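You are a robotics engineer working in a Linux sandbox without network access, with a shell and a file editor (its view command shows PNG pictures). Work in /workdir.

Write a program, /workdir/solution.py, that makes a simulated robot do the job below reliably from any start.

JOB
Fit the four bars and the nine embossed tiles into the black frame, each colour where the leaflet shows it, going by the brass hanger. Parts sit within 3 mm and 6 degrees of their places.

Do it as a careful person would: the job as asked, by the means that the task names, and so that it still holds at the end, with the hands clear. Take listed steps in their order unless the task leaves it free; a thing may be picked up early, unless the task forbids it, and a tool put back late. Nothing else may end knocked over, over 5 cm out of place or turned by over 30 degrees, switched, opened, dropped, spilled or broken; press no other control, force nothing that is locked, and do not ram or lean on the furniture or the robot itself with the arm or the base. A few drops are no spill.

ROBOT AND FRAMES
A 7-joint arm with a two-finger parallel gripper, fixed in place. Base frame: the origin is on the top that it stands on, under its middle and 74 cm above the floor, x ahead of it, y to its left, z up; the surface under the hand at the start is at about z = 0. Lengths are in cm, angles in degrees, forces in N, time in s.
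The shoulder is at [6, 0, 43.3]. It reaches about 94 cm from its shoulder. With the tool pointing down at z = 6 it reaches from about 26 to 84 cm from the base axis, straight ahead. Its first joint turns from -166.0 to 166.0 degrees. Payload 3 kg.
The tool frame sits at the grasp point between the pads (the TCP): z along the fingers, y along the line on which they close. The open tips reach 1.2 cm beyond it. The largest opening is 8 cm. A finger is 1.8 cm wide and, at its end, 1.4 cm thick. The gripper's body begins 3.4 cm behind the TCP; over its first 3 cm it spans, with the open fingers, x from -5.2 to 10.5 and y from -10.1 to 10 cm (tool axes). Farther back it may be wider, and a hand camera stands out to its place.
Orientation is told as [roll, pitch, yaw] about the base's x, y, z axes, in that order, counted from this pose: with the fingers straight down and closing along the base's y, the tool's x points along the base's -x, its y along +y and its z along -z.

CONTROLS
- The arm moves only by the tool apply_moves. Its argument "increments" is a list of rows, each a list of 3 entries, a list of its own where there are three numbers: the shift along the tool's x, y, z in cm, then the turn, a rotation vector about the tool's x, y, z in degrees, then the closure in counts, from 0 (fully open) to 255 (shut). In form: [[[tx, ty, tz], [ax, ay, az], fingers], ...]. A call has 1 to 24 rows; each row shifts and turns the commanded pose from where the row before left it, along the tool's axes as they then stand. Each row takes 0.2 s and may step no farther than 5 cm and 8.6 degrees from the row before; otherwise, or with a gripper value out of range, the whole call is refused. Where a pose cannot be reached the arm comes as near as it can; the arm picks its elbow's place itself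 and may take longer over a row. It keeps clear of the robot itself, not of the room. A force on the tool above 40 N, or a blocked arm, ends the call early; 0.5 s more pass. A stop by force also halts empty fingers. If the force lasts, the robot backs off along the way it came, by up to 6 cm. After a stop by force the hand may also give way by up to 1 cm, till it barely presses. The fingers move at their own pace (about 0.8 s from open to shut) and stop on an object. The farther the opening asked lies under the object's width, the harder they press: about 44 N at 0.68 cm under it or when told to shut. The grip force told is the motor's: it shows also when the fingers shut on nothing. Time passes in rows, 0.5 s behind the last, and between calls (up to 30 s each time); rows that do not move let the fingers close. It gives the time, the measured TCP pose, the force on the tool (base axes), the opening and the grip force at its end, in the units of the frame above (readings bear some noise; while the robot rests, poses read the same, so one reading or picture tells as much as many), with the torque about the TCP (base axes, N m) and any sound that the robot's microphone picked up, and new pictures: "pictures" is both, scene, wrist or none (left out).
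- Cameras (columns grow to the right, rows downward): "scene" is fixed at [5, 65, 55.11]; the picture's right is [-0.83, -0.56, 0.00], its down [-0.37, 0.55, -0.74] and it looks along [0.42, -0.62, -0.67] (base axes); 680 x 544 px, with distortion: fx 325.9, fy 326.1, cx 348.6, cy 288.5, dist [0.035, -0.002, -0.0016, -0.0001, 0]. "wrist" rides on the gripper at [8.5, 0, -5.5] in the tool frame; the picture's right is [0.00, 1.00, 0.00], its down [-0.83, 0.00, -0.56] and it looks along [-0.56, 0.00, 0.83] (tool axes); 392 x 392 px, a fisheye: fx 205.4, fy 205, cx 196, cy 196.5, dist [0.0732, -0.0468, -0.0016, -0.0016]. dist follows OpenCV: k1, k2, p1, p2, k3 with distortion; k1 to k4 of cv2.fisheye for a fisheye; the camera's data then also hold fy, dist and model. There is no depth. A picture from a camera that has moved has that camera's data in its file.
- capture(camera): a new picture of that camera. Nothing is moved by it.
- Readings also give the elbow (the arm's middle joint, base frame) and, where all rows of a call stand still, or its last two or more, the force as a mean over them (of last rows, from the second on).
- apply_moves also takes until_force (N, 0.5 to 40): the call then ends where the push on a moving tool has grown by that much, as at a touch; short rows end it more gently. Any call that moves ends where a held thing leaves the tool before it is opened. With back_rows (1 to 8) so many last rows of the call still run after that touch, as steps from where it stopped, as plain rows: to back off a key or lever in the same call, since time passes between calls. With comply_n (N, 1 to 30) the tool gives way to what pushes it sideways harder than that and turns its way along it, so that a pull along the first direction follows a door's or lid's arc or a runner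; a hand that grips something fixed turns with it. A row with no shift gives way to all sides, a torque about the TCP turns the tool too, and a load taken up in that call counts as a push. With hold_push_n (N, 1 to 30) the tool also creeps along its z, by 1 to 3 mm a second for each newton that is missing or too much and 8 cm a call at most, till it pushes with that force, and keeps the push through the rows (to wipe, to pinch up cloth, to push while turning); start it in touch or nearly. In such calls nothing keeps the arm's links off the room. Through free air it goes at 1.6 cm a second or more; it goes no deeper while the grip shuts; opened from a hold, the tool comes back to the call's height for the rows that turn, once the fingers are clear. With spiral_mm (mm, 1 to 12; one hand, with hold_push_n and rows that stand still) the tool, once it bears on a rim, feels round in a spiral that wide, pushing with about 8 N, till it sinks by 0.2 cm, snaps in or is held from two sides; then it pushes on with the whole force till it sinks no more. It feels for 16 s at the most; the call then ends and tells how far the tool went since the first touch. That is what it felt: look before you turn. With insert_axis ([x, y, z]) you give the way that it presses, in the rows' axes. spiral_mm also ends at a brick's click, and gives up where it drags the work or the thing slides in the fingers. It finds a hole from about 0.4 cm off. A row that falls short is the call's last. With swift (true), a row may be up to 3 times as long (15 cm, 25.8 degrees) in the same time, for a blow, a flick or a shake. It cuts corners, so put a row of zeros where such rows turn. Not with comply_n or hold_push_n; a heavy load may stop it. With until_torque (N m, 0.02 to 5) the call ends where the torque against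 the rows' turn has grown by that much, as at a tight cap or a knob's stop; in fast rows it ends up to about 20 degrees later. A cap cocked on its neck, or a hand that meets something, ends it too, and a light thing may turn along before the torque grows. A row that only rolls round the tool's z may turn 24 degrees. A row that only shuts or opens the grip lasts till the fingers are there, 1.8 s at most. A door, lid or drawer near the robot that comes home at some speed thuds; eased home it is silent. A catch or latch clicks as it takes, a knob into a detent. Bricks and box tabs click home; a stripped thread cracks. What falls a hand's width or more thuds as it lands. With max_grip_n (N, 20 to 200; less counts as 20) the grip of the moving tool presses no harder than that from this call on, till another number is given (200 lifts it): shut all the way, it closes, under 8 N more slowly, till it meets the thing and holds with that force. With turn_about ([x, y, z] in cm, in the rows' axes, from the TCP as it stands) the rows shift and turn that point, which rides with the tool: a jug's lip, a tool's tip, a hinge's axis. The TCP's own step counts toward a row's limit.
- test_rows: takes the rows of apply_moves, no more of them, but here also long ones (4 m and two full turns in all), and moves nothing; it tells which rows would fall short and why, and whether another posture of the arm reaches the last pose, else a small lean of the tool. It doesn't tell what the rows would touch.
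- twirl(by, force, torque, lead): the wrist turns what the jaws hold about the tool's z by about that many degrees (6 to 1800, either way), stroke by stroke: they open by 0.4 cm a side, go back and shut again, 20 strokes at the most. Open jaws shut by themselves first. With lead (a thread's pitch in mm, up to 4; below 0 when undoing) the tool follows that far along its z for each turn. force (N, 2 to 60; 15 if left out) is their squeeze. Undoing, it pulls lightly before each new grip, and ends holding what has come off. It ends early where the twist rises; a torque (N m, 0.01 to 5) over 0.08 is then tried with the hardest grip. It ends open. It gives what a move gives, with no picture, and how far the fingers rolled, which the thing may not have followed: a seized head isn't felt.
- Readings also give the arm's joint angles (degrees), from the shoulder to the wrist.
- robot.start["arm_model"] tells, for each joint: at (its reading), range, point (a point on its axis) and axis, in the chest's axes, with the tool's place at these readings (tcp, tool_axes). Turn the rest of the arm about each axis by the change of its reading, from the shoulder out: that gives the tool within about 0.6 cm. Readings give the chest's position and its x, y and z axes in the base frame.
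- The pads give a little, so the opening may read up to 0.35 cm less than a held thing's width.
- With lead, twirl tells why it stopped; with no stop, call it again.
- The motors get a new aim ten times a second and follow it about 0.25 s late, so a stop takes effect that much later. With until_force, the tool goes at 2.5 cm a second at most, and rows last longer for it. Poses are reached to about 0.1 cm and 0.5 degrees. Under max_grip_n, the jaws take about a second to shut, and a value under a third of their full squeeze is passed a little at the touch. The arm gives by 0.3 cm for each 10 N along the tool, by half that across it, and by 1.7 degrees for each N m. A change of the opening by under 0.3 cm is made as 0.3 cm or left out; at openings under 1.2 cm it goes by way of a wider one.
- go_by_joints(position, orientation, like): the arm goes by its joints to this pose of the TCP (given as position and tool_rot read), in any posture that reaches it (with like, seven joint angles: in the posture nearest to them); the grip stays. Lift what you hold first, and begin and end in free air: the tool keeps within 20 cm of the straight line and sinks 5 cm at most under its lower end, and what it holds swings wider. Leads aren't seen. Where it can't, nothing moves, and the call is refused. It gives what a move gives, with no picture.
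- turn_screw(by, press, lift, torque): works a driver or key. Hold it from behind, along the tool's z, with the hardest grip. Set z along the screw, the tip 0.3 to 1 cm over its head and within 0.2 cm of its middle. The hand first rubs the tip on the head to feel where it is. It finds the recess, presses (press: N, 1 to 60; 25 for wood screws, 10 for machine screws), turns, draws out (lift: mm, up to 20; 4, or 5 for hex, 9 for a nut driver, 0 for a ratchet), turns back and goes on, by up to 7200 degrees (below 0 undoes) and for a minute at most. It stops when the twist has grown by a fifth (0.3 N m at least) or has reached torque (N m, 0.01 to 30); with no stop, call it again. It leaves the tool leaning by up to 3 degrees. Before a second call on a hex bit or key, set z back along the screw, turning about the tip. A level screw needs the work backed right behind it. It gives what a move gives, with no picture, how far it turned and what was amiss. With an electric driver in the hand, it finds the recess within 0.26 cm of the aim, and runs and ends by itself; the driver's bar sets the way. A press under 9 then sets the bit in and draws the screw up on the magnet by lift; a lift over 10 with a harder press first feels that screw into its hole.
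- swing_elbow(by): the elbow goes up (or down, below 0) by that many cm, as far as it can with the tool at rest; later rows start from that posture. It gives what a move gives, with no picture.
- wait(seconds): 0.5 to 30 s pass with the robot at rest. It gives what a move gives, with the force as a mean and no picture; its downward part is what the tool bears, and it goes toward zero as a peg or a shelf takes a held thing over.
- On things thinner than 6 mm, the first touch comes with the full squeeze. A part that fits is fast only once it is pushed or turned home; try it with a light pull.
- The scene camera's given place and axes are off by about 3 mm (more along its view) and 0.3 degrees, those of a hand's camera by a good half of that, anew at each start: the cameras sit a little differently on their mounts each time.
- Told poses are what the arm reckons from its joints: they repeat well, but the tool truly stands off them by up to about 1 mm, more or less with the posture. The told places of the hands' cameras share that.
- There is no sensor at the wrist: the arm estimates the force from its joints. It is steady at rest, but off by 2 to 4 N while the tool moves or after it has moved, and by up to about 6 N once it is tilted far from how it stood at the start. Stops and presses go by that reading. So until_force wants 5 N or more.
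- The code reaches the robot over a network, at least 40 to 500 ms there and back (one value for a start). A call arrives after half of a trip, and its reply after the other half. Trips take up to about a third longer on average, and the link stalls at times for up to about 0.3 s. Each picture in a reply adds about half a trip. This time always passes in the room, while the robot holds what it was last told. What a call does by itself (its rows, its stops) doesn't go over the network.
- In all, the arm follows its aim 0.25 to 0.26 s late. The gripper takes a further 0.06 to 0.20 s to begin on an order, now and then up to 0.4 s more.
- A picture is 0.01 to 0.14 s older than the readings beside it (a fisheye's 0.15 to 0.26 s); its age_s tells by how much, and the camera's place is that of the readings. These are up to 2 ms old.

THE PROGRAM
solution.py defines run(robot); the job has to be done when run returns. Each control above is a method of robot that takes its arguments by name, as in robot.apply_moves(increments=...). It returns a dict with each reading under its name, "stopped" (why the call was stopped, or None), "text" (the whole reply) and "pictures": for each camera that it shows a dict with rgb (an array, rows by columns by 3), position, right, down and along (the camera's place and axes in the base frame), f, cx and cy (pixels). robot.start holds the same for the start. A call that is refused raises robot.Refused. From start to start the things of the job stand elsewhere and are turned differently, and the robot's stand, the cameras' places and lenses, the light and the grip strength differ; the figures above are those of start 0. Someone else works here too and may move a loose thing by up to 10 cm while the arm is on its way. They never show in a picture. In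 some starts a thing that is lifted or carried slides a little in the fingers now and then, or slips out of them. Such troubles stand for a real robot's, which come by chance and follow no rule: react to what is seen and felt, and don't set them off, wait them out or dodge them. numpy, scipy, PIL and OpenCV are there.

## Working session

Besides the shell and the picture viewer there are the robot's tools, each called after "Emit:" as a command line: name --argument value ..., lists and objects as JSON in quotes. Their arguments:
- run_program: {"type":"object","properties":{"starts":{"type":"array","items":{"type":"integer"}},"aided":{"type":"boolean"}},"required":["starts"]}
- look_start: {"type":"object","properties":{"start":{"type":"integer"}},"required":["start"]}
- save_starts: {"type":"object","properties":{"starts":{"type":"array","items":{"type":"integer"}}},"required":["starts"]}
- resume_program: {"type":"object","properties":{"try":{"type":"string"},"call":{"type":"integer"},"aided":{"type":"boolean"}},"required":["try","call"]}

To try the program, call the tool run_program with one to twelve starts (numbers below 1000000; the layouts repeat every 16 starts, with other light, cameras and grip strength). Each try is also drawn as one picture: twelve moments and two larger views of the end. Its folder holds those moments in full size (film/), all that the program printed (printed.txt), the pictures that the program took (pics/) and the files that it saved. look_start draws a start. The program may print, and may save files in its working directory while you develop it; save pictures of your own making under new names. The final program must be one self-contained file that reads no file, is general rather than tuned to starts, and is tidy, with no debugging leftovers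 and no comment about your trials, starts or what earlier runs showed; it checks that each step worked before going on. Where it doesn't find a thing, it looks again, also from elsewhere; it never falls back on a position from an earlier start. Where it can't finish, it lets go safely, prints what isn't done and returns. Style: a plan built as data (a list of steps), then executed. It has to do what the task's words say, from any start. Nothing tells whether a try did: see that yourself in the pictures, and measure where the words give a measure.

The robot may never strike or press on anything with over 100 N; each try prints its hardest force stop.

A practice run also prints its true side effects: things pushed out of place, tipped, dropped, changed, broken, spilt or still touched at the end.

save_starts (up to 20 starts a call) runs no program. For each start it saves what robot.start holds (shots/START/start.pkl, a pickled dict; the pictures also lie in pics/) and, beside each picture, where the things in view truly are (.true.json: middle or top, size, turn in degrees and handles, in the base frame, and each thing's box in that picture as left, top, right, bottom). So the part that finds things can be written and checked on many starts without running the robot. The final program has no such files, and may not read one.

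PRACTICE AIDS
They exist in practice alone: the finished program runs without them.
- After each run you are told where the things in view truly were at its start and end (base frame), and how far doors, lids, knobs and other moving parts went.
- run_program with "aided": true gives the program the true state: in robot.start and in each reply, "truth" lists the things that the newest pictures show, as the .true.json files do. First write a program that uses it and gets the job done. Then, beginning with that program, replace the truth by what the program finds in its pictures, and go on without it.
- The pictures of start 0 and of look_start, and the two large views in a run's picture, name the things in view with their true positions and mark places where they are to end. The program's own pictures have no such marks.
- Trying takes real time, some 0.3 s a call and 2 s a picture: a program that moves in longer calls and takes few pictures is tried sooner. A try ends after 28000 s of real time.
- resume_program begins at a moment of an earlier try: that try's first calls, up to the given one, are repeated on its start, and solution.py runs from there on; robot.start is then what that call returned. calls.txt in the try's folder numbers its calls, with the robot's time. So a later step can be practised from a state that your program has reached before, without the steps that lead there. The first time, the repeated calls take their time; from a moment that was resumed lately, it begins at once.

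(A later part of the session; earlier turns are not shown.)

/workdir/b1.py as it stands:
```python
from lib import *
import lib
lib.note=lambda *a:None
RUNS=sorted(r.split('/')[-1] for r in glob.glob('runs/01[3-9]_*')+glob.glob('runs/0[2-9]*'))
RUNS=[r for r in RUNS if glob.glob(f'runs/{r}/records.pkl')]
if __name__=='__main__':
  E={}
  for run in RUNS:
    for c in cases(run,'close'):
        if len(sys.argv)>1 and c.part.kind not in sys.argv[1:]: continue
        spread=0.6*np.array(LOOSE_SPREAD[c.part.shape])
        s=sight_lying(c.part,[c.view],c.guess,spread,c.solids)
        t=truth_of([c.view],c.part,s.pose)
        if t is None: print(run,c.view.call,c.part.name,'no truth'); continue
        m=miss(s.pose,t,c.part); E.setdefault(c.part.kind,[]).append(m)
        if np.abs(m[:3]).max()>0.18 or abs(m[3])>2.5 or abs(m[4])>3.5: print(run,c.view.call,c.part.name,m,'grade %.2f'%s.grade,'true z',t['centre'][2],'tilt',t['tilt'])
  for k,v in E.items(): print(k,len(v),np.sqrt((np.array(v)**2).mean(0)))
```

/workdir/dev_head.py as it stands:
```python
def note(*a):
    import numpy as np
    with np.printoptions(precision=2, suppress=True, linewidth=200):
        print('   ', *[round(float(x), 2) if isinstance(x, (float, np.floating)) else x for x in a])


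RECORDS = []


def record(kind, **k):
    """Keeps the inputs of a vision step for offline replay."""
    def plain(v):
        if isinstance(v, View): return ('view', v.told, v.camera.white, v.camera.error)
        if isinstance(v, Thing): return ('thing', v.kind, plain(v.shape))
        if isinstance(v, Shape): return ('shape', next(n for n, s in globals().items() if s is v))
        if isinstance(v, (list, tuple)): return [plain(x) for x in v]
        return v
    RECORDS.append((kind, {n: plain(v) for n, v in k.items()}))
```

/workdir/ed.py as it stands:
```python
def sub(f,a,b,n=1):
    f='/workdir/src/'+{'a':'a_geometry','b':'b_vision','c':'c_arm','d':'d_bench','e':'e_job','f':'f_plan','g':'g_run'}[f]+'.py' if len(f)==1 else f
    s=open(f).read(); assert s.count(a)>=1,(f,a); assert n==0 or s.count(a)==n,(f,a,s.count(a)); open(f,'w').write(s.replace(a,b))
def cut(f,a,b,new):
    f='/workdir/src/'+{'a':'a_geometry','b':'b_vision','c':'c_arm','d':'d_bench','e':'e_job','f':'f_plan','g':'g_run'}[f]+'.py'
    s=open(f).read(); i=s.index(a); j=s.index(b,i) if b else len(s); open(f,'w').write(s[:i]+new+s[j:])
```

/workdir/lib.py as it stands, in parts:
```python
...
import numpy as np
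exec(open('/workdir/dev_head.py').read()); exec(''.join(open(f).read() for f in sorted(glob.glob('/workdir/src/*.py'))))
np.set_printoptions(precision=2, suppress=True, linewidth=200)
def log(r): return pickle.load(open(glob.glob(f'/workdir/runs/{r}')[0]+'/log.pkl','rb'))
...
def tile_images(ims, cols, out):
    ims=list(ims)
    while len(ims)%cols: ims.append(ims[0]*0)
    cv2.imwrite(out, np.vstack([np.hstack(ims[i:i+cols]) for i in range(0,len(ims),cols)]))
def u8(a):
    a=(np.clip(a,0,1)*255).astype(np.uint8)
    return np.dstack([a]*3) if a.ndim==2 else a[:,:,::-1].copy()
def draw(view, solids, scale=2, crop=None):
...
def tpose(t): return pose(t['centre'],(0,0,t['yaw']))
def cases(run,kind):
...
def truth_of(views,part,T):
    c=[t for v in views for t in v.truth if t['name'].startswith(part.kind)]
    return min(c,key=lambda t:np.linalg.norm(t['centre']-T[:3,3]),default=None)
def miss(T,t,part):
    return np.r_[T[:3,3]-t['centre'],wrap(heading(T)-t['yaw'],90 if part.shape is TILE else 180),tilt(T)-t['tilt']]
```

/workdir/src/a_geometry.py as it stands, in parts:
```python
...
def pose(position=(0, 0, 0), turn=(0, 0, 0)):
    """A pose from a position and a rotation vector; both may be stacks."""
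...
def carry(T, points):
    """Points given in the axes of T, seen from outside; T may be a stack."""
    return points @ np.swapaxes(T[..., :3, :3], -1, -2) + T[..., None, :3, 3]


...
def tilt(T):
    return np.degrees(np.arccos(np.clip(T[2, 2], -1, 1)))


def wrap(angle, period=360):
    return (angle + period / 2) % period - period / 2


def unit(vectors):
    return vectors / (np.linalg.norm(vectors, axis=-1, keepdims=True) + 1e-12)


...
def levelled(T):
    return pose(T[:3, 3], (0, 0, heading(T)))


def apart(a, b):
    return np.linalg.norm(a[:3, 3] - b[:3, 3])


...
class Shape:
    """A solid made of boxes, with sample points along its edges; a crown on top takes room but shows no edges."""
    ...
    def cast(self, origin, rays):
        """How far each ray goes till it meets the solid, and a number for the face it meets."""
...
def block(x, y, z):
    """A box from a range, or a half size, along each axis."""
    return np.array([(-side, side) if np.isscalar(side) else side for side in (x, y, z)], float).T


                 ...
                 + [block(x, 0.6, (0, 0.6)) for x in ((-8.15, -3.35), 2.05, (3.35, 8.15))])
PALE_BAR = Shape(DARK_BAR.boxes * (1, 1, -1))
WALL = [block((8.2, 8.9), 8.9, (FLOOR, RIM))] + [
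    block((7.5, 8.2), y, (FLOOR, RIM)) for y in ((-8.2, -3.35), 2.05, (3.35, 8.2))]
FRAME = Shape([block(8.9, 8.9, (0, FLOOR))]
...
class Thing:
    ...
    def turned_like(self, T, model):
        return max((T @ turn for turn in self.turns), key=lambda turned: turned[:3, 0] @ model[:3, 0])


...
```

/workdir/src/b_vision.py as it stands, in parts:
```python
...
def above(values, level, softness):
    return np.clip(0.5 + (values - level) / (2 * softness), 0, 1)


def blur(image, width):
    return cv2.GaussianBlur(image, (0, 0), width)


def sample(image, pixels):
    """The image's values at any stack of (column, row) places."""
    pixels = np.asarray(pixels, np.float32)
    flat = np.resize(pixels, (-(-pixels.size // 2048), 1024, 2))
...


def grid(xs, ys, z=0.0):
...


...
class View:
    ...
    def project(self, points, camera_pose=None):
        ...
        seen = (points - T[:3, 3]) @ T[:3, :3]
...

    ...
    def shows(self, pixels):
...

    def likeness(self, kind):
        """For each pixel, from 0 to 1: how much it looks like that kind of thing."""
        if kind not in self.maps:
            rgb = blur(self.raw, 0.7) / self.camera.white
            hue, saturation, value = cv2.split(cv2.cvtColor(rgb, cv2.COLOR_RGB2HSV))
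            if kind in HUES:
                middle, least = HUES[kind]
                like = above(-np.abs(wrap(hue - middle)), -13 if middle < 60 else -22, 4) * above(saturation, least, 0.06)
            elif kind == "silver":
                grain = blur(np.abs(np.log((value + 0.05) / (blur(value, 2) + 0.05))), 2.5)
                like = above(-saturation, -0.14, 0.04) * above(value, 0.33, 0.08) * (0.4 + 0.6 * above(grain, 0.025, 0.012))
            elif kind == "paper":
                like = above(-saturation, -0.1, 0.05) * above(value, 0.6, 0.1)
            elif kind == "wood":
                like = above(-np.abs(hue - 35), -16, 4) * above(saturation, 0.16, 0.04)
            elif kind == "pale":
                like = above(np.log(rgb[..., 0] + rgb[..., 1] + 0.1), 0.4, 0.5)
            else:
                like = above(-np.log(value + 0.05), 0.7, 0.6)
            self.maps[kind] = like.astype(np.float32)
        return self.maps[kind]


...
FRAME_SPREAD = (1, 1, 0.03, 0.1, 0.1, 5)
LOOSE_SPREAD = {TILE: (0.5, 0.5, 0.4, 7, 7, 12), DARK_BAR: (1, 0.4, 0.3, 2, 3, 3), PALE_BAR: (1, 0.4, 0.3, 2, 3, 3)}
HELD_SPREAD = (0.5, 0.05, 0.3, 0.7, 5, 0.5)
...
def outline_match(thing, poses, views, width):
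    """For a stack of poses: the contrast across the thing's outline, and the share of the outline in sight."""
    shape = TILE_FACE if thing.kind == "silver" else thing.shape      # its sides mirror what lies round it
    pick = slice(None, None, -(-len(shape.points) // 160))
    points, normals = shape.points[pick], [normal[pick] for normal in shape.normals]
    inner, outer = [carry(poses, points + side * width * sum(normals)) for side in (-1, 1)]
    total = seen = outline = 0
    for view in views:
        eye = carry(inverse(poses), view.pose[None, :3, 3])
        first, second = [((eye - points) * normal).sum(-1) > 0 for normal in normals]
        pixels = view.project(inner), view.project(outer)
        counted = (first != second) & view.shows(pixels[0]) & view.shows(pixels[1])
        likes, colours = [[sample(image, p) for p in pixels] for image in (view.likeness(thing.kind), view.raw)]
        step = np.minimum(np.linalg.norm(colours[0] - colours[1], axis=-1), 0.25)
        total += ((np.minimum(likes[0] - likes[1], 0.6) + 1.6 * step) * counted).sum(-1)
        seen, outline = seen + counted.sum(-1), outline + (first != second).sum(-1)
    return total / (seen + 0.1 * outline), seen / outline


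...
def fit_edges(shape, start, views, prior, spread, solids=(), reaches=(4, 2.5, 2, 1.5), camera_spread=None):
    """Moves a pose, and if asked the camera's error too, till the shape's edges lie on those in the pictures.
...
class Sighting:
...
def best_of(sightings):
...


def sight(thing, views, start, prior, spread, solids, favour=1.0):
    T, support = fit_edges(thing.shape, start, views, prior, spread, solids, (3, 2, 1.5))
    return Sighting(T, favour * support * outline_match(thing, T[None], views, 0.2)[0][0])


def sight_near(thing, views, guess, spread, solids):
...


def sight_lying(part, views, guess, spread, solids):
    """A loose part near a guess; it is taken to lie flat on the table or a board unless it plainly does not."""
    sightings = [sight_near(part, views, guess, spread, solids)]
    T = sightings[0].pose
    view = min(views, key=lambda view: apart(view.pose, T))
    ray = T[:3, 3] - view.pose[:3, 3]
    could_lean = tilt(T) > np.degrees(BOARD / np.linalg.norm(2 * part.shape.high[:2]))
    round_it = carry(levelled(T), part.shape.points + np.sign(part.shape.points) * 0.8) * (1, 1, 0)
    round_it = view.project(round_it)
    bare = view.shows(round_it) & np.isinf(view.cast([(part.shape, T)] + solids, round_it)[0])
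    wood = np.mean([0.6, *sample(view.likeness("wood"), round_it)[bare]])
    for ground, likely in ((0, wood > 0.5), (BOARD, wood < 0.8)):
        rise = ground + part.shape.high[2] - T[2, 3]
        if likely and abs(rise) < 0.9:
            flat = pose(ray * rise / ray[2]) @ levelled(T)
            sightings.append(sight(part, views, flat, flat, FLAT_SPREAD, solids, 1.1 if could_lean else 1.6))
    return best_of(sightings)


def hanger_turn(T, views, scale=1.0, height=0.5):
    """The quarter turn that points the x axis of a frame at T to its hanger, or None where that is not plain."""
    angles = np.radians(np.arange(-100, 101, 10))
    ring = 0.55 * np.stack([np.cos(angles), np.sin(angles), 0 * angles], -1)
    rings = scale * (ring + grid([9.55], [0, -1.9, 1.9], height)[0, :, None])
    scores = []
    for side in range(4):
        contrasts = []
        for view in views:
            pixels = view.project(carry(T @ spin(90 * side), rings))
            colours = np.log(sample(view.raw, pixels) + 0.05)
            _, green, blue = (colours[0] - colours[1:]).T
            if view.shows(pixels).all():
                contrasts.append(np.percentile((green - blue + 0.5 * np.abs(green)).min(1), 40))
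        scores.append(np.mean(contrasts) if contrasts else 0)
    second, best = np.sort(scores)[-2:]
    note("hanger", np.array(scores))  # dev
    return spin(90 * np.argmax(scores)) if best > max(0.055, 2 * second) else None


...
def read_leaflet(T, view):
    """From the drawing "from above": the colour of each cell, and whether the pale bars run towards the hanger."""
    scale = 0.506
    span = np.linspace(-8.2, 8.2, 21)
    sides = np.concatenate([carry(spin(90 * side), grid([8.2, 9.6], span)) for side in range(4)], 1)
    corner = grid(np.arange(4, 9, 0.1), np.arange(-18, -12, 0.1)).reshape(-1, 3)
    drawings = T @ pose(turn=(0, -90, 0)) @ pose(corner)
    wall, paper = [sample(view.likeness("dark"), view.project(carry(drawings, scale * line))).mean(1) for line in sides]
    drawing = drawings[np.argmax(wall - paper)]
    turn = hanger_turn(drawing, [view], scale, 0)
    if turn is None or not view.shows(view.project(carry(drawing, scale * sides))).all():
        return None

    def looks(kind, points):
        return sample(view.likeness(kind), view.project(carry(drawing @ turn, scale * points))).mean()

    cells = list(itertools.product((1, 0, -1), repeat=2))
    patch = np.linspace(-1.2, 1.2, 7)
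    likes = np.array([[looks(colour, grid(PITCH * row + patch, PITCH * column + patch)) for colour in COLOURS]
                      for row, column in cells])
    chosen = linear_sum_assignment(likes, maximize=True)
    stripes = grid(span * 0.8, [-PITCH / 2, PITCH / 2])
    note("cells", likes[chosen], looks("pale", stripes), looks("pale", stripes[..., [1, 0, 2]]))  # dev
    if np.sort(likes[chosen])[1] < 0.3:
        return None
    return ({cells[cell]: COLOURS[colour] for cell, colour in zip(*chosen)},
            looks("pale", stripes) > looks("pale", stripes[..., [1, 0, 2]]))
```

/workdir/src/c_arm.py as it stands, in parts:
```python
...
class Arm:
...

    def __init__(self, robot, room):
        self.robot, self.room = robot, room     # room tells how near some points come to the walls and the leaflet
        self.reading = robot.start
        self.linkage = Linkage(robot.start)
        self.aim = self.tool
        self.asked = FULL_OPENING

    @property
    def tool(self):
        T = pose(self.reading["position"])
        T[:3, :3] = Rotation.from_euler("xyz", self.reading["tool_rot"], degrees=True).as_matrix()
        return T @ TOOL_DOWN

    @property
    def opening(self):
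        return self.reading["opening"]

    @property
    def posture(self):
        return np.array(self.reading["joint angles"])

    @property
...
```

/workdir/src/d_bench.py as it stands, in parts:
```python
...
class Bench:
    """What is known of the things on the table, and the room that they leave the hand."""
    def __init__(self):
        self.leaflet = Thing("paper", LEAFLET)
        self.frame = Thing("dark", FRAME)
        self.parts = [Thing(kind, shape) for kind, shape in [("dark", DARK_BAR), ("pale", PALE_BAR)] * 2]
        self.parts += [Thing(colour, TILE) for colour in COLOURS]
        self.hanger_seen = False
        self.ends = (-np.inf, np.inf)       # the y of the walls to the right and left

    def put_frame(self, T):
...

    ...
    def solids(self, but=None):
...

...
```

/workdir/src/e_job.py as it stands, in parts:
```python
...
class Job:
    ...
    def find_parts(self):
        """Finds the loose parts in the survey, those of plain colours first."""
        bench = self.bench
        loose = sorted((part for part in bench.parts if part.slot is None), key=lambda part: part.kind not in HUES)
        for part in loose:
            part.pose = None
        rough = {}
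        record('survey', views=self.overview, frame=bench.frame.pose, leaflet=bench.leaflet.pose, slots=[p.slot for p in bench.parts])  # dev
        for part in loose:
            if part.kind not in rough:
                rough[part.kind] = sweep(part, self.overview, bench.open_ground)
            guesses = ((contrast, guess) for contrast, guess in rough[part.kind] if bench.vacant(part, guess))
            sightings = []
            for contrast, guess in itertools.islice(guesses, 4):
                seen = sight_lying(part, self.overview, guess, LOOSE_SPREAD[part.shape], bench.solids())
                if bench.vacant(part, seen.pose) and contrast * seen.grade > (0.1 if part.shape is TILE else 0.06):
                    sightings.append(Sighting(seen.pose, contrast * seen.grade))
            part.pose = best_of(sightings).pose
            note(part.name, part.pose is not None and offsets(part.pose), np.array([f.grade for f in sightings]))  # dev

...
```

View /workdir/m.png

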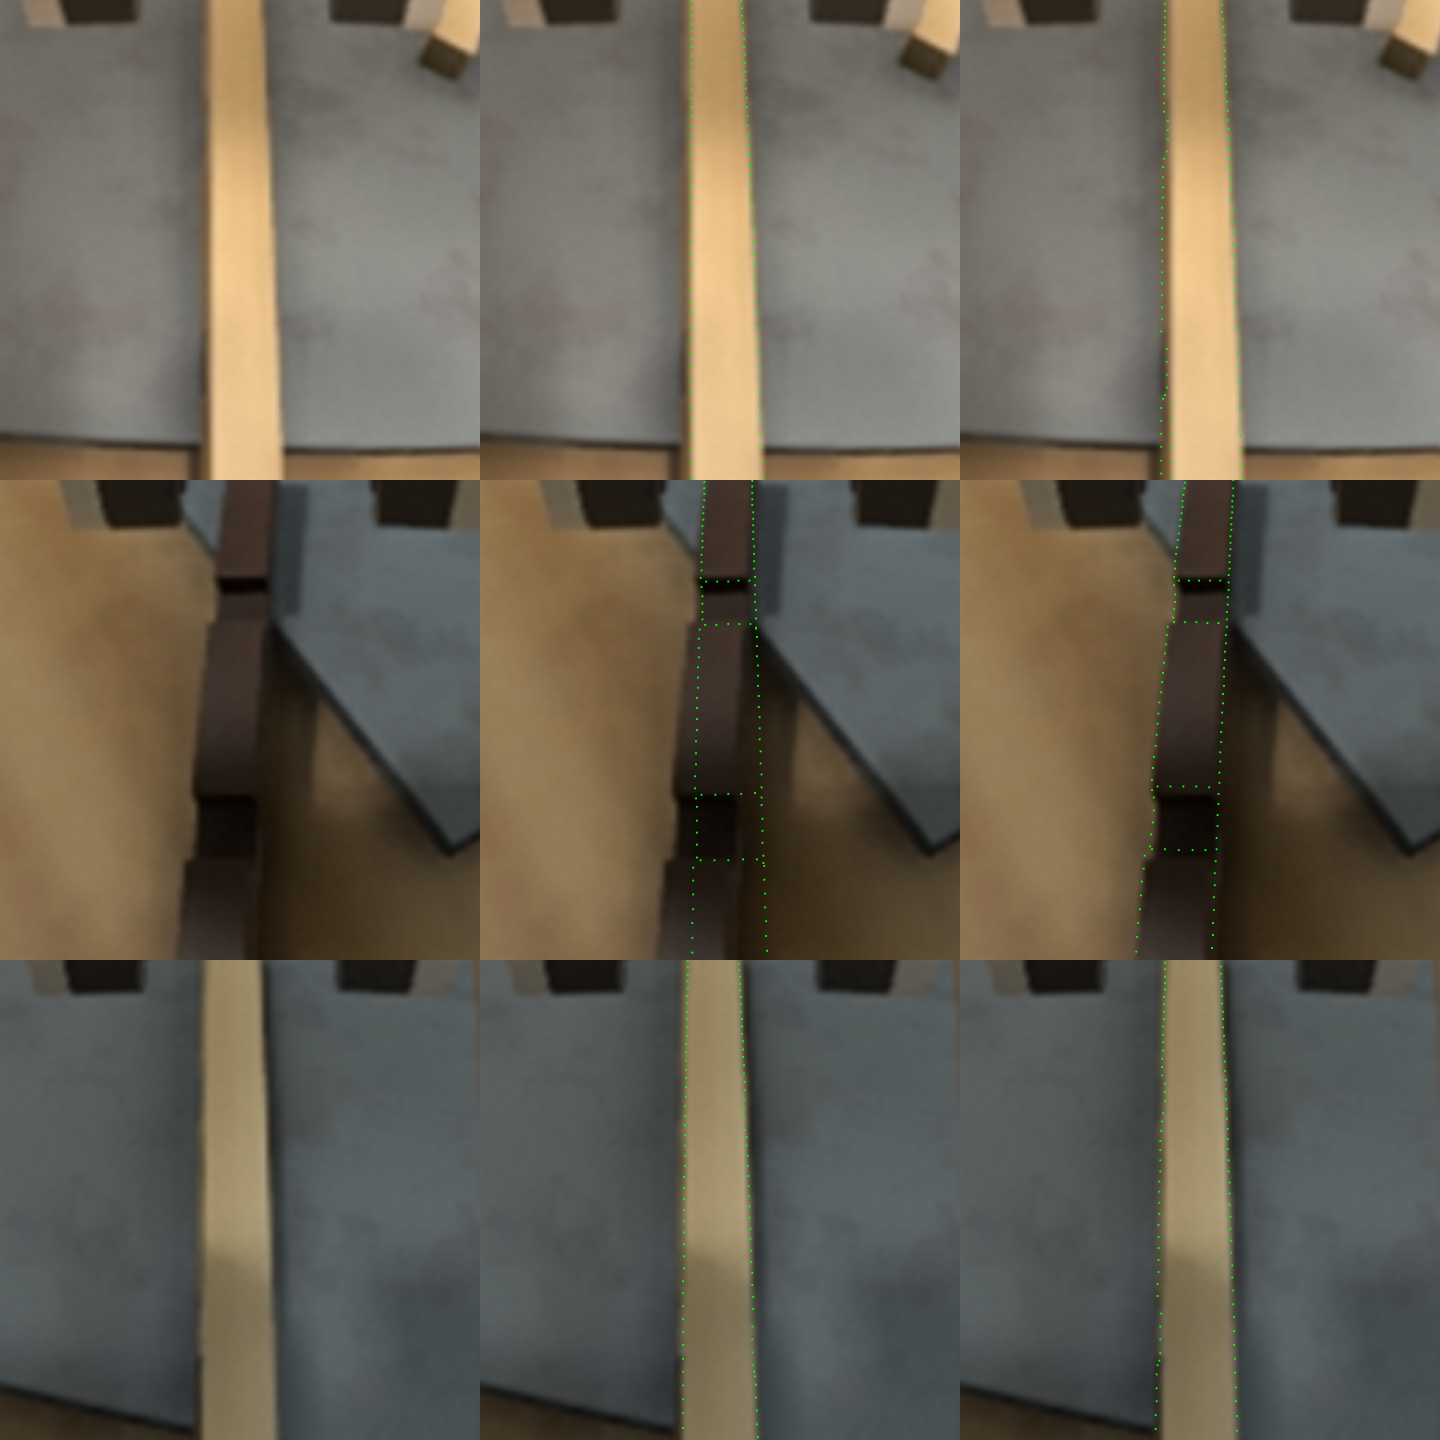

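```bash
cd /workdir && cat > b3.py <<'EOF'
from b1 import *
ims=[]
for run in RUNS:
    for c in cases(run,'close'):
        if c.part.kind!='dark': continue
        t=truth_of([c.view],c.part,c.guess)
        if np.linalg.norm(t['centre']-c.guess[:3,3])>1.5: continue
        v=c.view; T=tpose(t)
        rgb=blur(v.raw,.7)/v.camera.white; hsv=cv2.cvtColor(rgb,cv2.COLOR_RGB2HSV); hsv[...,0]=wrap(hsv[...,0])
        px=v.project(carry(T,grid(np.r_[-7.5:-4:.3,-1.5:1.5:.3,4:7.5:.3],[-.2,0,.2],.6).reshape(-1,3))); px=px[v.shows(px)]
        a=sample(hsv,px); print(run,v.call,np.percentile(a[:,0],[5,50,95]).round(0),np.percentile(a[:,1],[5,50,95]),np.percentile(a[:,2],[5,50,95]),v.camera.white)
        if len(ims)<24 and (not ims or last!=run or run in('014_start8',)):
            ims+=[u8((rgb*1.0)**.6)[::-1,::-1]]
        last=run
tile_images(ims[:12],4,'m.png')
EOF
export OMP_NUM_THREADS=1; python3 b3.py
```

```text
013_start13 18 [16. 20. 26.] [0.25 0.32 0.41] [0.21 0.42 0.45] [0.79 0.71 0.61]
013_start13 43 [-2. 15. 23.] [0.1  0.22 0.3 ] [0.29 0.37 0.43] [0.79 0.71 0.61]
013_start14 21 [ 4. 11. 23.] [0.09 0.12 0.49] [0.18 0.42 0.46] [0.74 0.68 0.6 ]
013_start14 44 [10. 17. 19.] [0.12 0.22 0.29] [0.31 0.41 0.44] [0.74 0.68 0.6 ]
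013_start2 22 [16. 19. 23.] [0.29 0.33 0.51] [0.19 0.3  0.32] [0.91 0.85 0.79]
013_start2 44 [11. 17. 20.] [0.2  0.28 0.36] [0.17 0.3  0.32] [0.91 0.85 0.79]
013_start5 53 [ 7. 14. 18.] [0.12 0.21 0.24] [0.29 0.32 0.38] [0.96 0.87 0.76]
013_start5 75 [15. 18. 23.] [0.28 0.31 0.52] [0.19 0.29 0.32] [0.96 0.87 0.76]
014_start1 21 [18. 20. 24.] [0.29 0.37 0.57] [0.16 0.26 0.29] [0.88 0.78 0.69]
014_start1 51 [ 2. 13. 24.] [0.09 0.12 0.28] [0.31 0.43 0.47] [0.88 0.78 0.69]
014_start3 21 [ 6. 15. 18.] [0.13 0.23 0.26] [0.31 0.33 0.37] [0.8  0.75 0.69]
014_start3 43 [ 4. 18. 21.] [0.12 0.34 0.41] [0.3  0.37 0.4 ] [0.8  0.75 0.69]
014_start4 21 [13. 19. 23.] [0.19 0.33 0.38] [0.18 0.31 0.34] [0.93 0.83 0.72]
014_start4 44 [16. 19. 22.] [0.24 0.32 0.4 ] [0.19 0.33 0.35] [0.93 0.83 0.72]
014_start6 20 [18. 21. 23.] [0.3  0.36 0.4 ] [0.22 0.25 0.29] [0.86 0.79 0.7 ]
014_start6 56 [13. 20. 22.] [0.15 0.29 0.32] [0.2  0.26 0.32] [0.86 0.79 0.7 ]
014_start7 21 [-3.  7. 20.] [0.08 0.1  0.36] [0.18 0.44 0.46] [0.94 0.85 0.74]
014_start7 44 [-0. 14. 17.] [0.1  0.22 0.25] [0.32 0.38 0.53] [0.94 0.85 0.74]
014_start7 61 [ 0. 15. 20.] [0.11 0.21 0.35] [0.22 0.35 0.49] [0.94 0.85 0.74]
014_start8 21 [ 8. 18. 22.] [0.1  0.24 0.32] [0.23 0.39 0.46] [0.64 0.62 0.57]
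014_start8 34 [ 8. 18. 23.] [0.1  0.26 0.34] [0.18 0.36 0.44] [0.64 0.62 0.57]
014_start8 49 [ 8. 18. 22.] [0.1  0.23 0.32] [0.23 0.39 0.46] [0.64 0.62 0.57]
014_start8 62 [ 5. 17. 20.] [0.09 0.22 0.31] [0.25 0.4  0.49] [0.64 0.62 0.57]
014_start8 84 [17. 19. 24.] [0.28 0.3  0.53] [0.19 0.33 0.36] [0.64 0.62 0.57]
```

View /workdir/m.png

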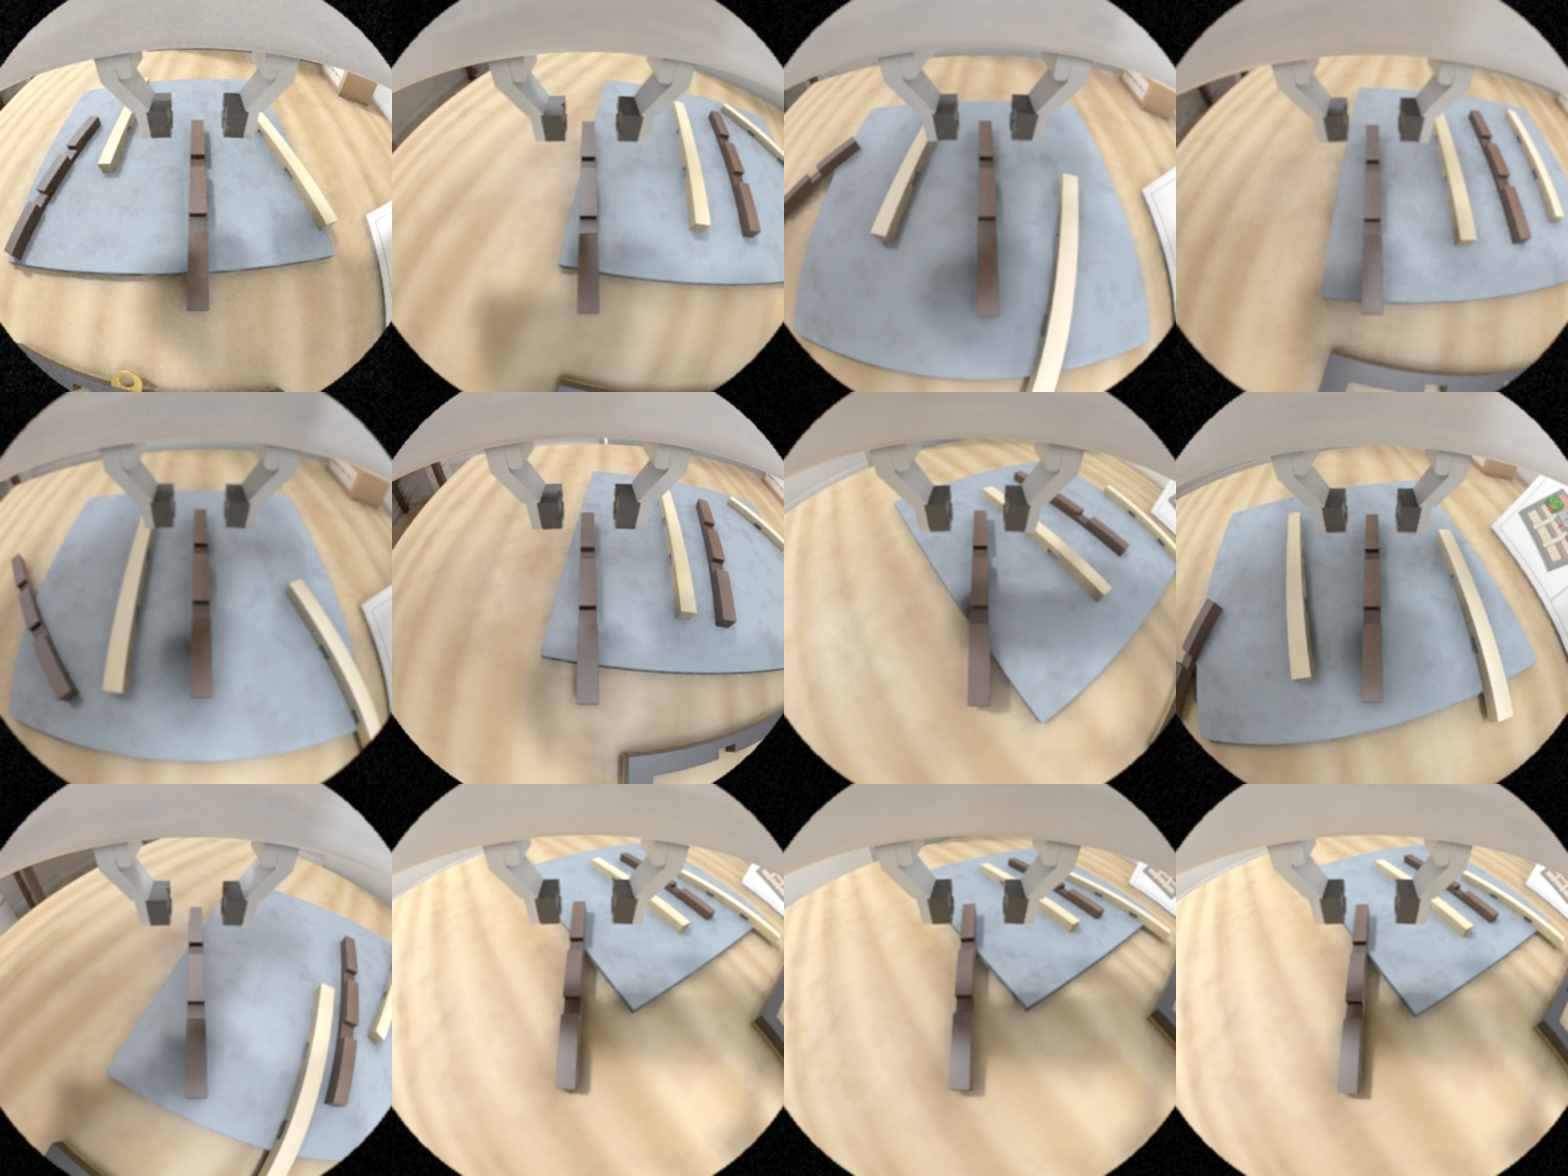

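```bash
cd /workdir && cat > b4.py <<'EOF'
from b1 import *
def survey(c):
    j=Job.__new__(Job); j.bench=b=Bench(); j.overview=c.views; b.leaflet.pose=c.leaflet
    for p,s in zip(b.parts,c.slots): p.slot=s
    b.put_frame(c.frame); j.find_parts(); return b
if __name__=='__main__':
  E={}; half=int(sys.argv[1])
  for run in RUNS[half::2]:
    for n,c in enumerate(cases(run,'survey')):
        if n>2 and n%3: continue
        b=survey(c)
        for p in b.parts:
            if p.slot is not None: continue
            if p.pose is None: print(run,c.views[0].call,p.name,'NOT FOUND'); continue
            t=truth_of(c.views[::-1],p,p.pose)
            if t is None: print(run,c.views[0].call,p.name,'no truth'); continue
            m=miss(p.pose,t,p); E.setdefault(p.kind if p.shape is not TILE else 'tile',[]).append(np.minimum(abs(m),[1,1,1,10,20]))
            if np.abs(m[:3]).max()>0.45 or abs(m[3])>4 or abs(m[4])>(8 if p.shape is TILE else 3.5): print(run,c.views[0].call,p.name,m,'true z',t['centre'][2],'tilt',t['tilt'])
  for k,v in E.items(): print(k,len(v),np.sqrt((np.array(v)**2).mean(0)))
EOF
cat > both.sh <<'EOF'
#!/bin/bash
export OMP_NUM_THREADS=1; cd /workdir; s=$1; shift
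python3 $s 0 "$@" > o1.txt 2>&1 & python3 $s 1 "$@" > o2.txt 2>&1; wait; cat o1.txt o2.txt
EOF
chmod +x both.sh; time ./both.sh b4.py
```

```text
013_start13 2 pale bar [ 0.03 -0.02 -0.04  0.11  3.67] true z 1.4 tilt 0
014_start1 2 pale bar [ 0.19  0.    0.05 -0.24  4.48] true z 1.4 tilt 0
014_start4 2 pale bar [ 0.48 -0.37 -0.8  -0.63  0.  ] true z 1.4 tilt 0
014_start4 2 pink tile [-0.59  0.08 -0.   -0.07  0.  ] true z 1.9 tilt 0
014_start4 67 pale bar [ 0.53  0.33 -0.52 -0.59  3.97] true z 1.4 tilt 0
014_start4 67 pink tile [-0.6   0.14  0.   -0.91  0.  ] true z 1.9 tilt 0
014_start4 195 orange tile [-0.04 -0.09 -0.04  6.07 -3.54] true z 1.6 tilt 12
014_start4 195 pink tile [-0.56  0.12 -0.   -0.74  0.  ] true z 1.9 tilt 0
014_start4 416 orange tile [ -0.06  -0.13   0.3    2.96 -12.  ] true z 1.6 tilt 12
014_start7 2 pale bar [ 0.1   0.2  -0.04 -1.59 11.79] true z 1.4 tilt 0
014_start7 50 pale bar [ 0.04  0.11  0.31 -1.83 12.54] true z 1.4 tilt 0
014_start7 50 pale bar [ 0.18  0.29  0.31 -0.8   4.12] true z 1.4 tilt 0
014_start7 98 pale bar [ 0.08  0.04 -0.04 -0.12  8.74] true z 1.4 tilt 0
014_start7 116 pale bar [ 0.17  0.01 -0.21 -0.21  9.4 ] true z 1.4 tilt 0
014_start7 167 pale bar [ 0.09  0.22 -0.03 -1.81 14.21] true z 1.4 tilt 0
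dark 11 [0.08 0.08 0.01 0.31 0.07]
pale 20 [0.19 0.16 0.24 0.78 6.04]
tile 139 [0.13 0.09 0.04 1.07 1.23]
013_start5 2 dark bar [  3.82 -11.09  -0.8   89.42   0.  ] true z 1.4 tilt 0
013_start5 2 pale bar [ 0.06  0.15 -0.12 -0.58  7.76] true z 1.4 tilt 0
013_start5 43 pale bar [ 0.09  0.47 -0.37  0.46  9.02] true z 1.4 tilt 0
013_start5 43 pale bar [ 0.28  0.49 -0.29 -0.38  7.8 ] true z 1.4 tilt 0
013_start5 104 silver tile [ 0.01  0.03  0.02 -4.59  8.53] true z 1.9 tilt 0
014_start6 45 pale bar [ 0.    0.32 -0.24  0.05  6.8 ] true z 1.4 tilt 0
014_start6 108 pale bar [-0.04  0.01 -0.07  0.05  7.25] true z 1.4 tilt 0
014_start6 130 pale bar [-0.04  0.19  0.47  0.25  8.34] true z 1.4 tilt 0
014_start8 2 pale bar [-0.05 -0.1   0.11 -0.37  5.55] true z 1.4 tilt 0
014_start8 2 dark bar [ 0.71 -0.82  0.3   1.63 -7.  ] true z 1.1 tilt 7
014_start8 2 pale bar [ 0.13  0.16 -0.2  -2.43 16.92] true z 1.4 tilt 0
014_start8 24 dark bar [ 0.67 -0.76  0.11  0.31 -3.6 ] true z 1.1 tilt 7
014_start8 38 pale bar [-0.06 -0.11  0.09 -0.32  6.44] true z 1.4 tilt 0
014_start8 38 dark bar [ 0.85 -0.66  0.3   2.02 -7.  ] true z 1.1 tilt 7
014_start8 52 dark bar [ 0.72 -0.81  0.3   1.71 -7.  ] true z 1.1 tilt 7
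014_start8 52 pale bar [ 0.22  0.26 -0.43 -1.78 18.07] true z 1.4 tilt 0
dark 19 [0.42 0.42 0.22 2.42 2.91]
pale 24 [0.11 0.18 0.18 0.68 6.63]
tile 139 [0.12 0.07 0.04 0.93 1.08]
real	5m11.762s
user	9m49.202s
sys	0m1.845s
```

```bash
cd /workdir && rm -rf src_v14 && cp -r src src_v14 && python3 - <<'EOF'
from ed import *
sub('a','''PALE_BAR = Shape(DARK_BAR.boxes * (1, 1, -1))
''','''PALE_BAR = Shape(DARK_BAR.boxes * (1, 1, -1))
PALE_FACE = Shape([block(8.15, 0.6, (0.58, 0.6))])
''')
sub('a','''    @property
    def turns(self):''','''    @property
    def figure(self):
        """What stands out of it in a picture: the sides of a pale bar are dim, those of the silver tile mirror."""
        return {"pale": PALE_FACE, "silver": TILE_FACE}.get(self.kind, self.shape)

    @property
    def turns(self):''')
sub('b','''    shape = TILE_FACE if thing.kind == "silver" else thing.shape      # its sides mirror what lies round it
''','''    shape = thing.figure
''')
sub('b','''    T, support = fit_edges(thing.shape, start, views, prior, spread, solids, (3, 2, 1.5))''','''    shape = TILE if thing.shape is TILE else thing.figure
    T, support = fit_edges(shape, start, views, prior, spread, solids, (3, 2, 1.5))''')
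sub('b','''                like = above(-np.log(value + 0.05), 0.7, 0.6)
''','''                like = above(-np.log(value + 0.05), 0.7, 0.6)
                if kind == "dark":      # these bars are reddish, unlike shadows
                    like = (0.3 + 0.7 * like) * above(-value, -0.6, 0.1) * (0.3 + 0.7 * above(-np.abs(wrap(hue - 2)), -25, 5))
''')
sub('b','wall, paper = [sample(view.likeness("dark")','wall, paper = [sample(view.likeness("black")')
sub('d','Thing("dark", FRAME)','Thing("black", FRAME)')
sub('b','DARK_BAR: (1, 0.4, 0.3, 2, 3, 3), PALE_BAR: (1, 0.4, 0.3, 2, 3, 3)}','DARK_BAR: (1, 0.4, 0.3, 0.01, 4, 3), PALE_BAR: (1, 0.4, 0.3, 0.01, 4, 3)}')
cut('b','def sight_lying','def hanger_turn','''def sight_lying(part, views, guess, spread, solids):
    """A loose part near a guess. It is taken to lie on the table or a board, or to lean from one on to the other,
    unless it plainly does not."""
    free = sight_near(part, views, guess, spread, solids)
    T = free.pose
    view = min(views, key=lambda view: apart(view.pose, T))
    ray = T[:3, 3] - view.pose[:3, 3]
    round_it = view.project(carry(levelled(T), part.shape.points + np.sign(part.shape.points) * 0.8) * (1, 1, 0))
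    bare = view.shows(round_it) & np.isinf(view.cast([(part.shape, T)] + solids, round_it)[0])
    wood = np.mean([0.6, *sample(view.likeness("wood"), round_it)[bare]])
    rests = [(levelled(T), ground, FLAT_SPREAD) for ground, likely in ((0, wood > 0.5), (BOARD, wood < 0.85)) if likely]
    if 0.15 < wood < 0.95:
        leans = [T] if part.shape is TILE else [levelled(T) @ pose(turn=(0, slope, 0)) for slope in (-5, 5)]
        rests += [(lean, 0, spread * (1, 1, 0.1, 0.5, 0.5, 0.5)) for lean in leans]
    sightings = [Sighting(T, 0.7 * free.grade)]
    for rough, ground, leeway in rests:
        rise = ground - carry(rough, part.shape.corners)[:, 2].min()
        start = pose(ray * rise / ray[2]) @ rough
        seen = sight(part, views, start, start, leeway, solids, 1.1 if leeway is FLAT_SPREAD else 1)
        if leeway is FLAT_SPREAD or tilt(seen.pose) > np.degrees(BOARD / np.linalg.norm(2 * part.shape.high[:2])):
            sightings.append(seen)
    DEBUG.append((wood, sightings))  # dev
    return best_of(sightings)


''')
sub('e','''seen = sight_lying(part, self.overview, guess, LOOSE_SPREAD[part.shape], bench.solids())''','''seen = sight_lying(part, self.overview, guess, np.array(LOOSE_SPREAD[part.shape]), bench.solids())''')
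open('dev_head.py','a').write('\n\nDEBUG = []\n')
EOF
cat > b1.py <<'EOF'
from lib import *
import lib
lib.note=lambda *a:None
RUNS=sorted(r.split('/')[-1] for r in glob.glob('runs/01[3-9]_*')+glob.glob('runs/0[2-9]*'))
RUNS=[r for r in RUNS if glob.glob(f'runs/{r}/records.pkl')]
def unroll(T): 
    x=T[:3,0]; y=unit(np.cross((0,0,1),x)); U=T.copy(); U[:3,:3]=np.c_[x,y,np.cross(x,y)]; return U
def close(c):
    g=c.guess if c.part.shape is TILE else unroll(c.guess)
    return sight_lying(c.part,[c.view],g,np.array(LOOSE_SPREAD[c.part.shape])*(.6,.6,.6,.8,.8,.6),c.solids)
if __name__=='__main__':
  E={}; half=int(sys.argv[1])
  for run in RUNS[half::2]:
    for c in cases(run,'close'):
        if len(sys.argv)>2 and c.part.kind not in sys.argv[2:]: continue
        s=close(c)
        t=truth_of([c.view],c.part,s.pose)
        if t is None: print(run,c.view.call,c.part.name,'no truth'); continue
        m=miss(s.pose,t,c.part)
        if np.linalg.norm(m[:2])<2: E.setdefault(c.part.kind if c.part.shape is not TILE else 'tile',[]).append(np.r_[m,s.grade])
        if np.abs(m[:3]).max()>0.24 or abs(m[3])>2.5 or abs(m[4])>3.5 or s.grade<.3:
            print(run,c.view.call,c.part.name,m,'grade %.2f'%s.grade,'true z',t['centre'][2],'tilt',t['tilt'],'wood %.2f'%DEBUG[-1][0],[(round(float(x.pose[2,3]),1),round(tilt(x.pose)),round(float(x.grade),2)) for x in DEBUG[-1][1]])
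  for k,v in E.items(): print(k,len(v),np.sqrt((np.array(v)**2).mean(0)),'least grade %.2f'%min(x[-1] for x in v))
EOF
time ./both.sh b1.py
```

```text
013_start2 44 dark bar [ 0.16  0.09 -0.5  -0.47 -5.  ] grade 0.55 true z 1.1 tilt 5 wood 0.82 [(1.1, 3, 0.43), (0.6, 0, 0.55), (1.4, 0, 0.53), (1.3, 6, 0.36)]
013_start2 249 pink tile [ 0.25 -0.09 -0.51  0.96 -1.78] grade 0.52 true z 2.3 tilt 21 wood 0.60 [(2.3, 21, 0.38), (1.1, 0, 0.21), (1.9, 0, 0.28), (1.8, 19, 0.52)]
014_start4 381 purple tile [-0.62  8.03 -0.    7.54  0.  ] grade 0.01 true z 1.9 tilt 0 wood 0.00 [(1.8, 4, 0.0), (1.9, 0, 0.01)]
014_start4 546 teal tile [-0.91 -0.04 -0.59 -1.58  2.17] grade 0.37 true z 2.3 tilt 21 wood 0.60 [(2.3, 18, 0.35), (1.1, 0, 0.18), (1.9, 0, 0.34), (1.7, 23, 0.37)]
dark 11 [0.11 0.08 0.15 0.35 1.51 0.67] least grade 0.55
pale 18 [0.08 0.06 0.   0.29 0.   0.85] least grade 0.74
tile 58 [0.16 0.08 0.1  0.8  0.44 0.72] least grade 0.37
013_start14 144 yellow tile [ 0.11  0.1  -0.02 -2.71  0.34] grade 0.61 true z 1.8 tilt 18 wood 0.68 [(1.8, 18, 0.43), (1.1, 0, 0.47), (1.9, 0, 0.49), (1.8, 18, 0.61)]
013_start5 40 dark bar [  3.28 -11.01  -0.09 -89.84   4.12] grade 0.06 true z 1.4 tilt 0 wood 0.50 [(0.6, 1, 0.04), (1.4, 0, 0.06), (1.3, 5, 0.05), (1.3, 4, 0.06)]
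013_start5 241 green tile [ 0.08  0.25 -0.46 -0.28  7.16] grade 0.42 true z 1.9 tilt 0 wood 0.00 [(1.4, 7, 0.42), (1.9, 0, 0.42)]
014_start6 42 dark bar [  5.39  -6.29   0.7  -12.25   4.88] grade 0.01 true z 0.6 tilt 0 wood 0.72 [(1.1, 3, 0.0), (0.6, 0, 0.0), (1.4, 0, 0.0), (1.3, 5, 0.0), (1.3, 5, 0.01)]
014_start6 341 green tile [-0.19  0.23 -0.42  0.59  2.17] grade 0.47 true z 1.9 tilt 0 wood 0.00 [(1.5, 2, 0.47), (1.9, 0, 0.43)]
014_start6 452 teal tile [-0.25  0.13  0.    0.84  0.  ] grade 0.72 true z 1.9 tilt 0 wood 0.01 [(2.0, 1, 0.47), (1.9, 0, 0.72)]
014_start8 21 dark bar [ 0.06 -0.39  0.3   3.34 -7.  ] grade 0.14 true z 1.1 tilt 7 wood 0.61 [(1.5, 2, 0.11), (0.6, 0, 0.1), (1.4, 0, 0.14), (1.3, 4, 0.12), (1.3, 5, 0.12)]
014_start8 34 dark bar [-0.14  0.25 -0.5   0.53 -7.  ] grade 0.42 true z 1.1 tilt 7 wood 0.70 [(1.1, 4, 0.3), (0.6, 0, 0.42), (1.4, 0, 0.37), (1.3, 3, 0.39)]
014_start8 49 dark bar [-0.14  0.19 -0.5   0.48 -7.  ] grade 0.43 true z 1.1 tilt 7 wood 0.70 [(1.2, 3, 0.28), (0.6, 0, 0.43), (1.4, 0, 0.41), (1.3, 3, 0.39)]
014_start8 62 dark bar [-0.03 -0.38  0.22  3.91 -2.32] grade 0.13 true z 1.1 tilt 7 wood 0.64 [(1.6, 2, 0.09), (0.6, 0, 0.11), (1.4, 0, 0.11), (1.3, 3, 0.12), (1.3, 5, 0.13)]
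dark 13 [0.08 0.18 0.22 1.47 3.42 0.63] least grade 0.13
pale 17 [0.07 0.08 0.   0.35 0.   0.84] least grade 0.69
tile 57 [0.1  0.1  0.09 0.79 1.06 0.7 ] least grade 0.37
real	0m33.255s
user	1m5.175s
sys	0m0.806s
```

```bash
cd /workdir && cat > b2.py <<'EOF'
from b1 import *
want={}
for a in sys.argv[1:]:
    r,c=a.split(':'); want[r]=list(map(int,c.split(',')))
ims=[]
for run in want:
    for c in cases(run,'close'):
        if c.view.call in want[run]:
            s=close(c)
            t=truth_of([c.view],c.part,s.pose); Tt=c.part.turned_like(tpose(t),s.pose)
            f=sight(c.part,[c.view],Tt,Tt,FLAT_SPREAD if t['tilt']<1 else np.array(LOOSE_SPREAD[c.part.shape])*(1,1,.1,1,1,1),c.solids)
            for n,T in (('fit',s.pose),('from truth',f.pose)):
                print(run,c.view.call,n,miss(T,t,c.part),outline_match(c.part,T[None],[c.view],.2)[0],fit_edges(c.part.shape,T,[c.view],T,np.array(FLAT_SPREAD)*.001,c.solids,(1.5,))[1])
            px=c.view.project(Tt[None,:3,3])[0]; w=90 if c.part.shape is TILE else 220
            crop=(int(np.clip(px[0]-w/2,0,392-w)),int(np.clip(px[1]-w/2,0,392-w)),w,w); sc=520//w
            lk=u8(c.view.likeness(c.part.kind))[crop[1]:crop[1]+w,crop[0]:crop[0]+w][::-1,::-1]
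            ims+= [lk,draw(c.view,[(c.part.shape,s.pose)],sc,crop),draw(c.view,[(c.part.shape,f.pose)],sc,crop)]
            ims[-3:]=[cv2.resize(np.ascontiguousarray(i),(440,440)) for i in ims[-3:]]
tile_images(ims,3,'m.png')
EOF
export OMP_NUM_THREADS=1; python3 b2.py 013_start5:241 014_start6:341 014_start8:21
```

```text
013_start5 241 fit [ 0.08  0.25 -0.46 -0.28  7.16] [0.79] 0.7017543859649122
013_start5 241 from truth [0.11 0.1  0.   0.67 0.  ] [0.76] 0.4782608695652174
014_start6 341 fit [-0.19  0.23 -0.42  0.59  2.17] [0.8] 0.8405797101449275
014_start6 341 from truth [-0.15  0.22 -0.    3.2   0.  ] [0.77] 0.5362318840579711
014_start8 21 fit [ 0.06 -0.39  0.3   3.34 -7.  ] [0.44] 0.3181818181818182
014_start8 21 from truth [-0.1   0.07 -0.01 -0.29 -3.24] [0.69] 0.5862068965517241
```

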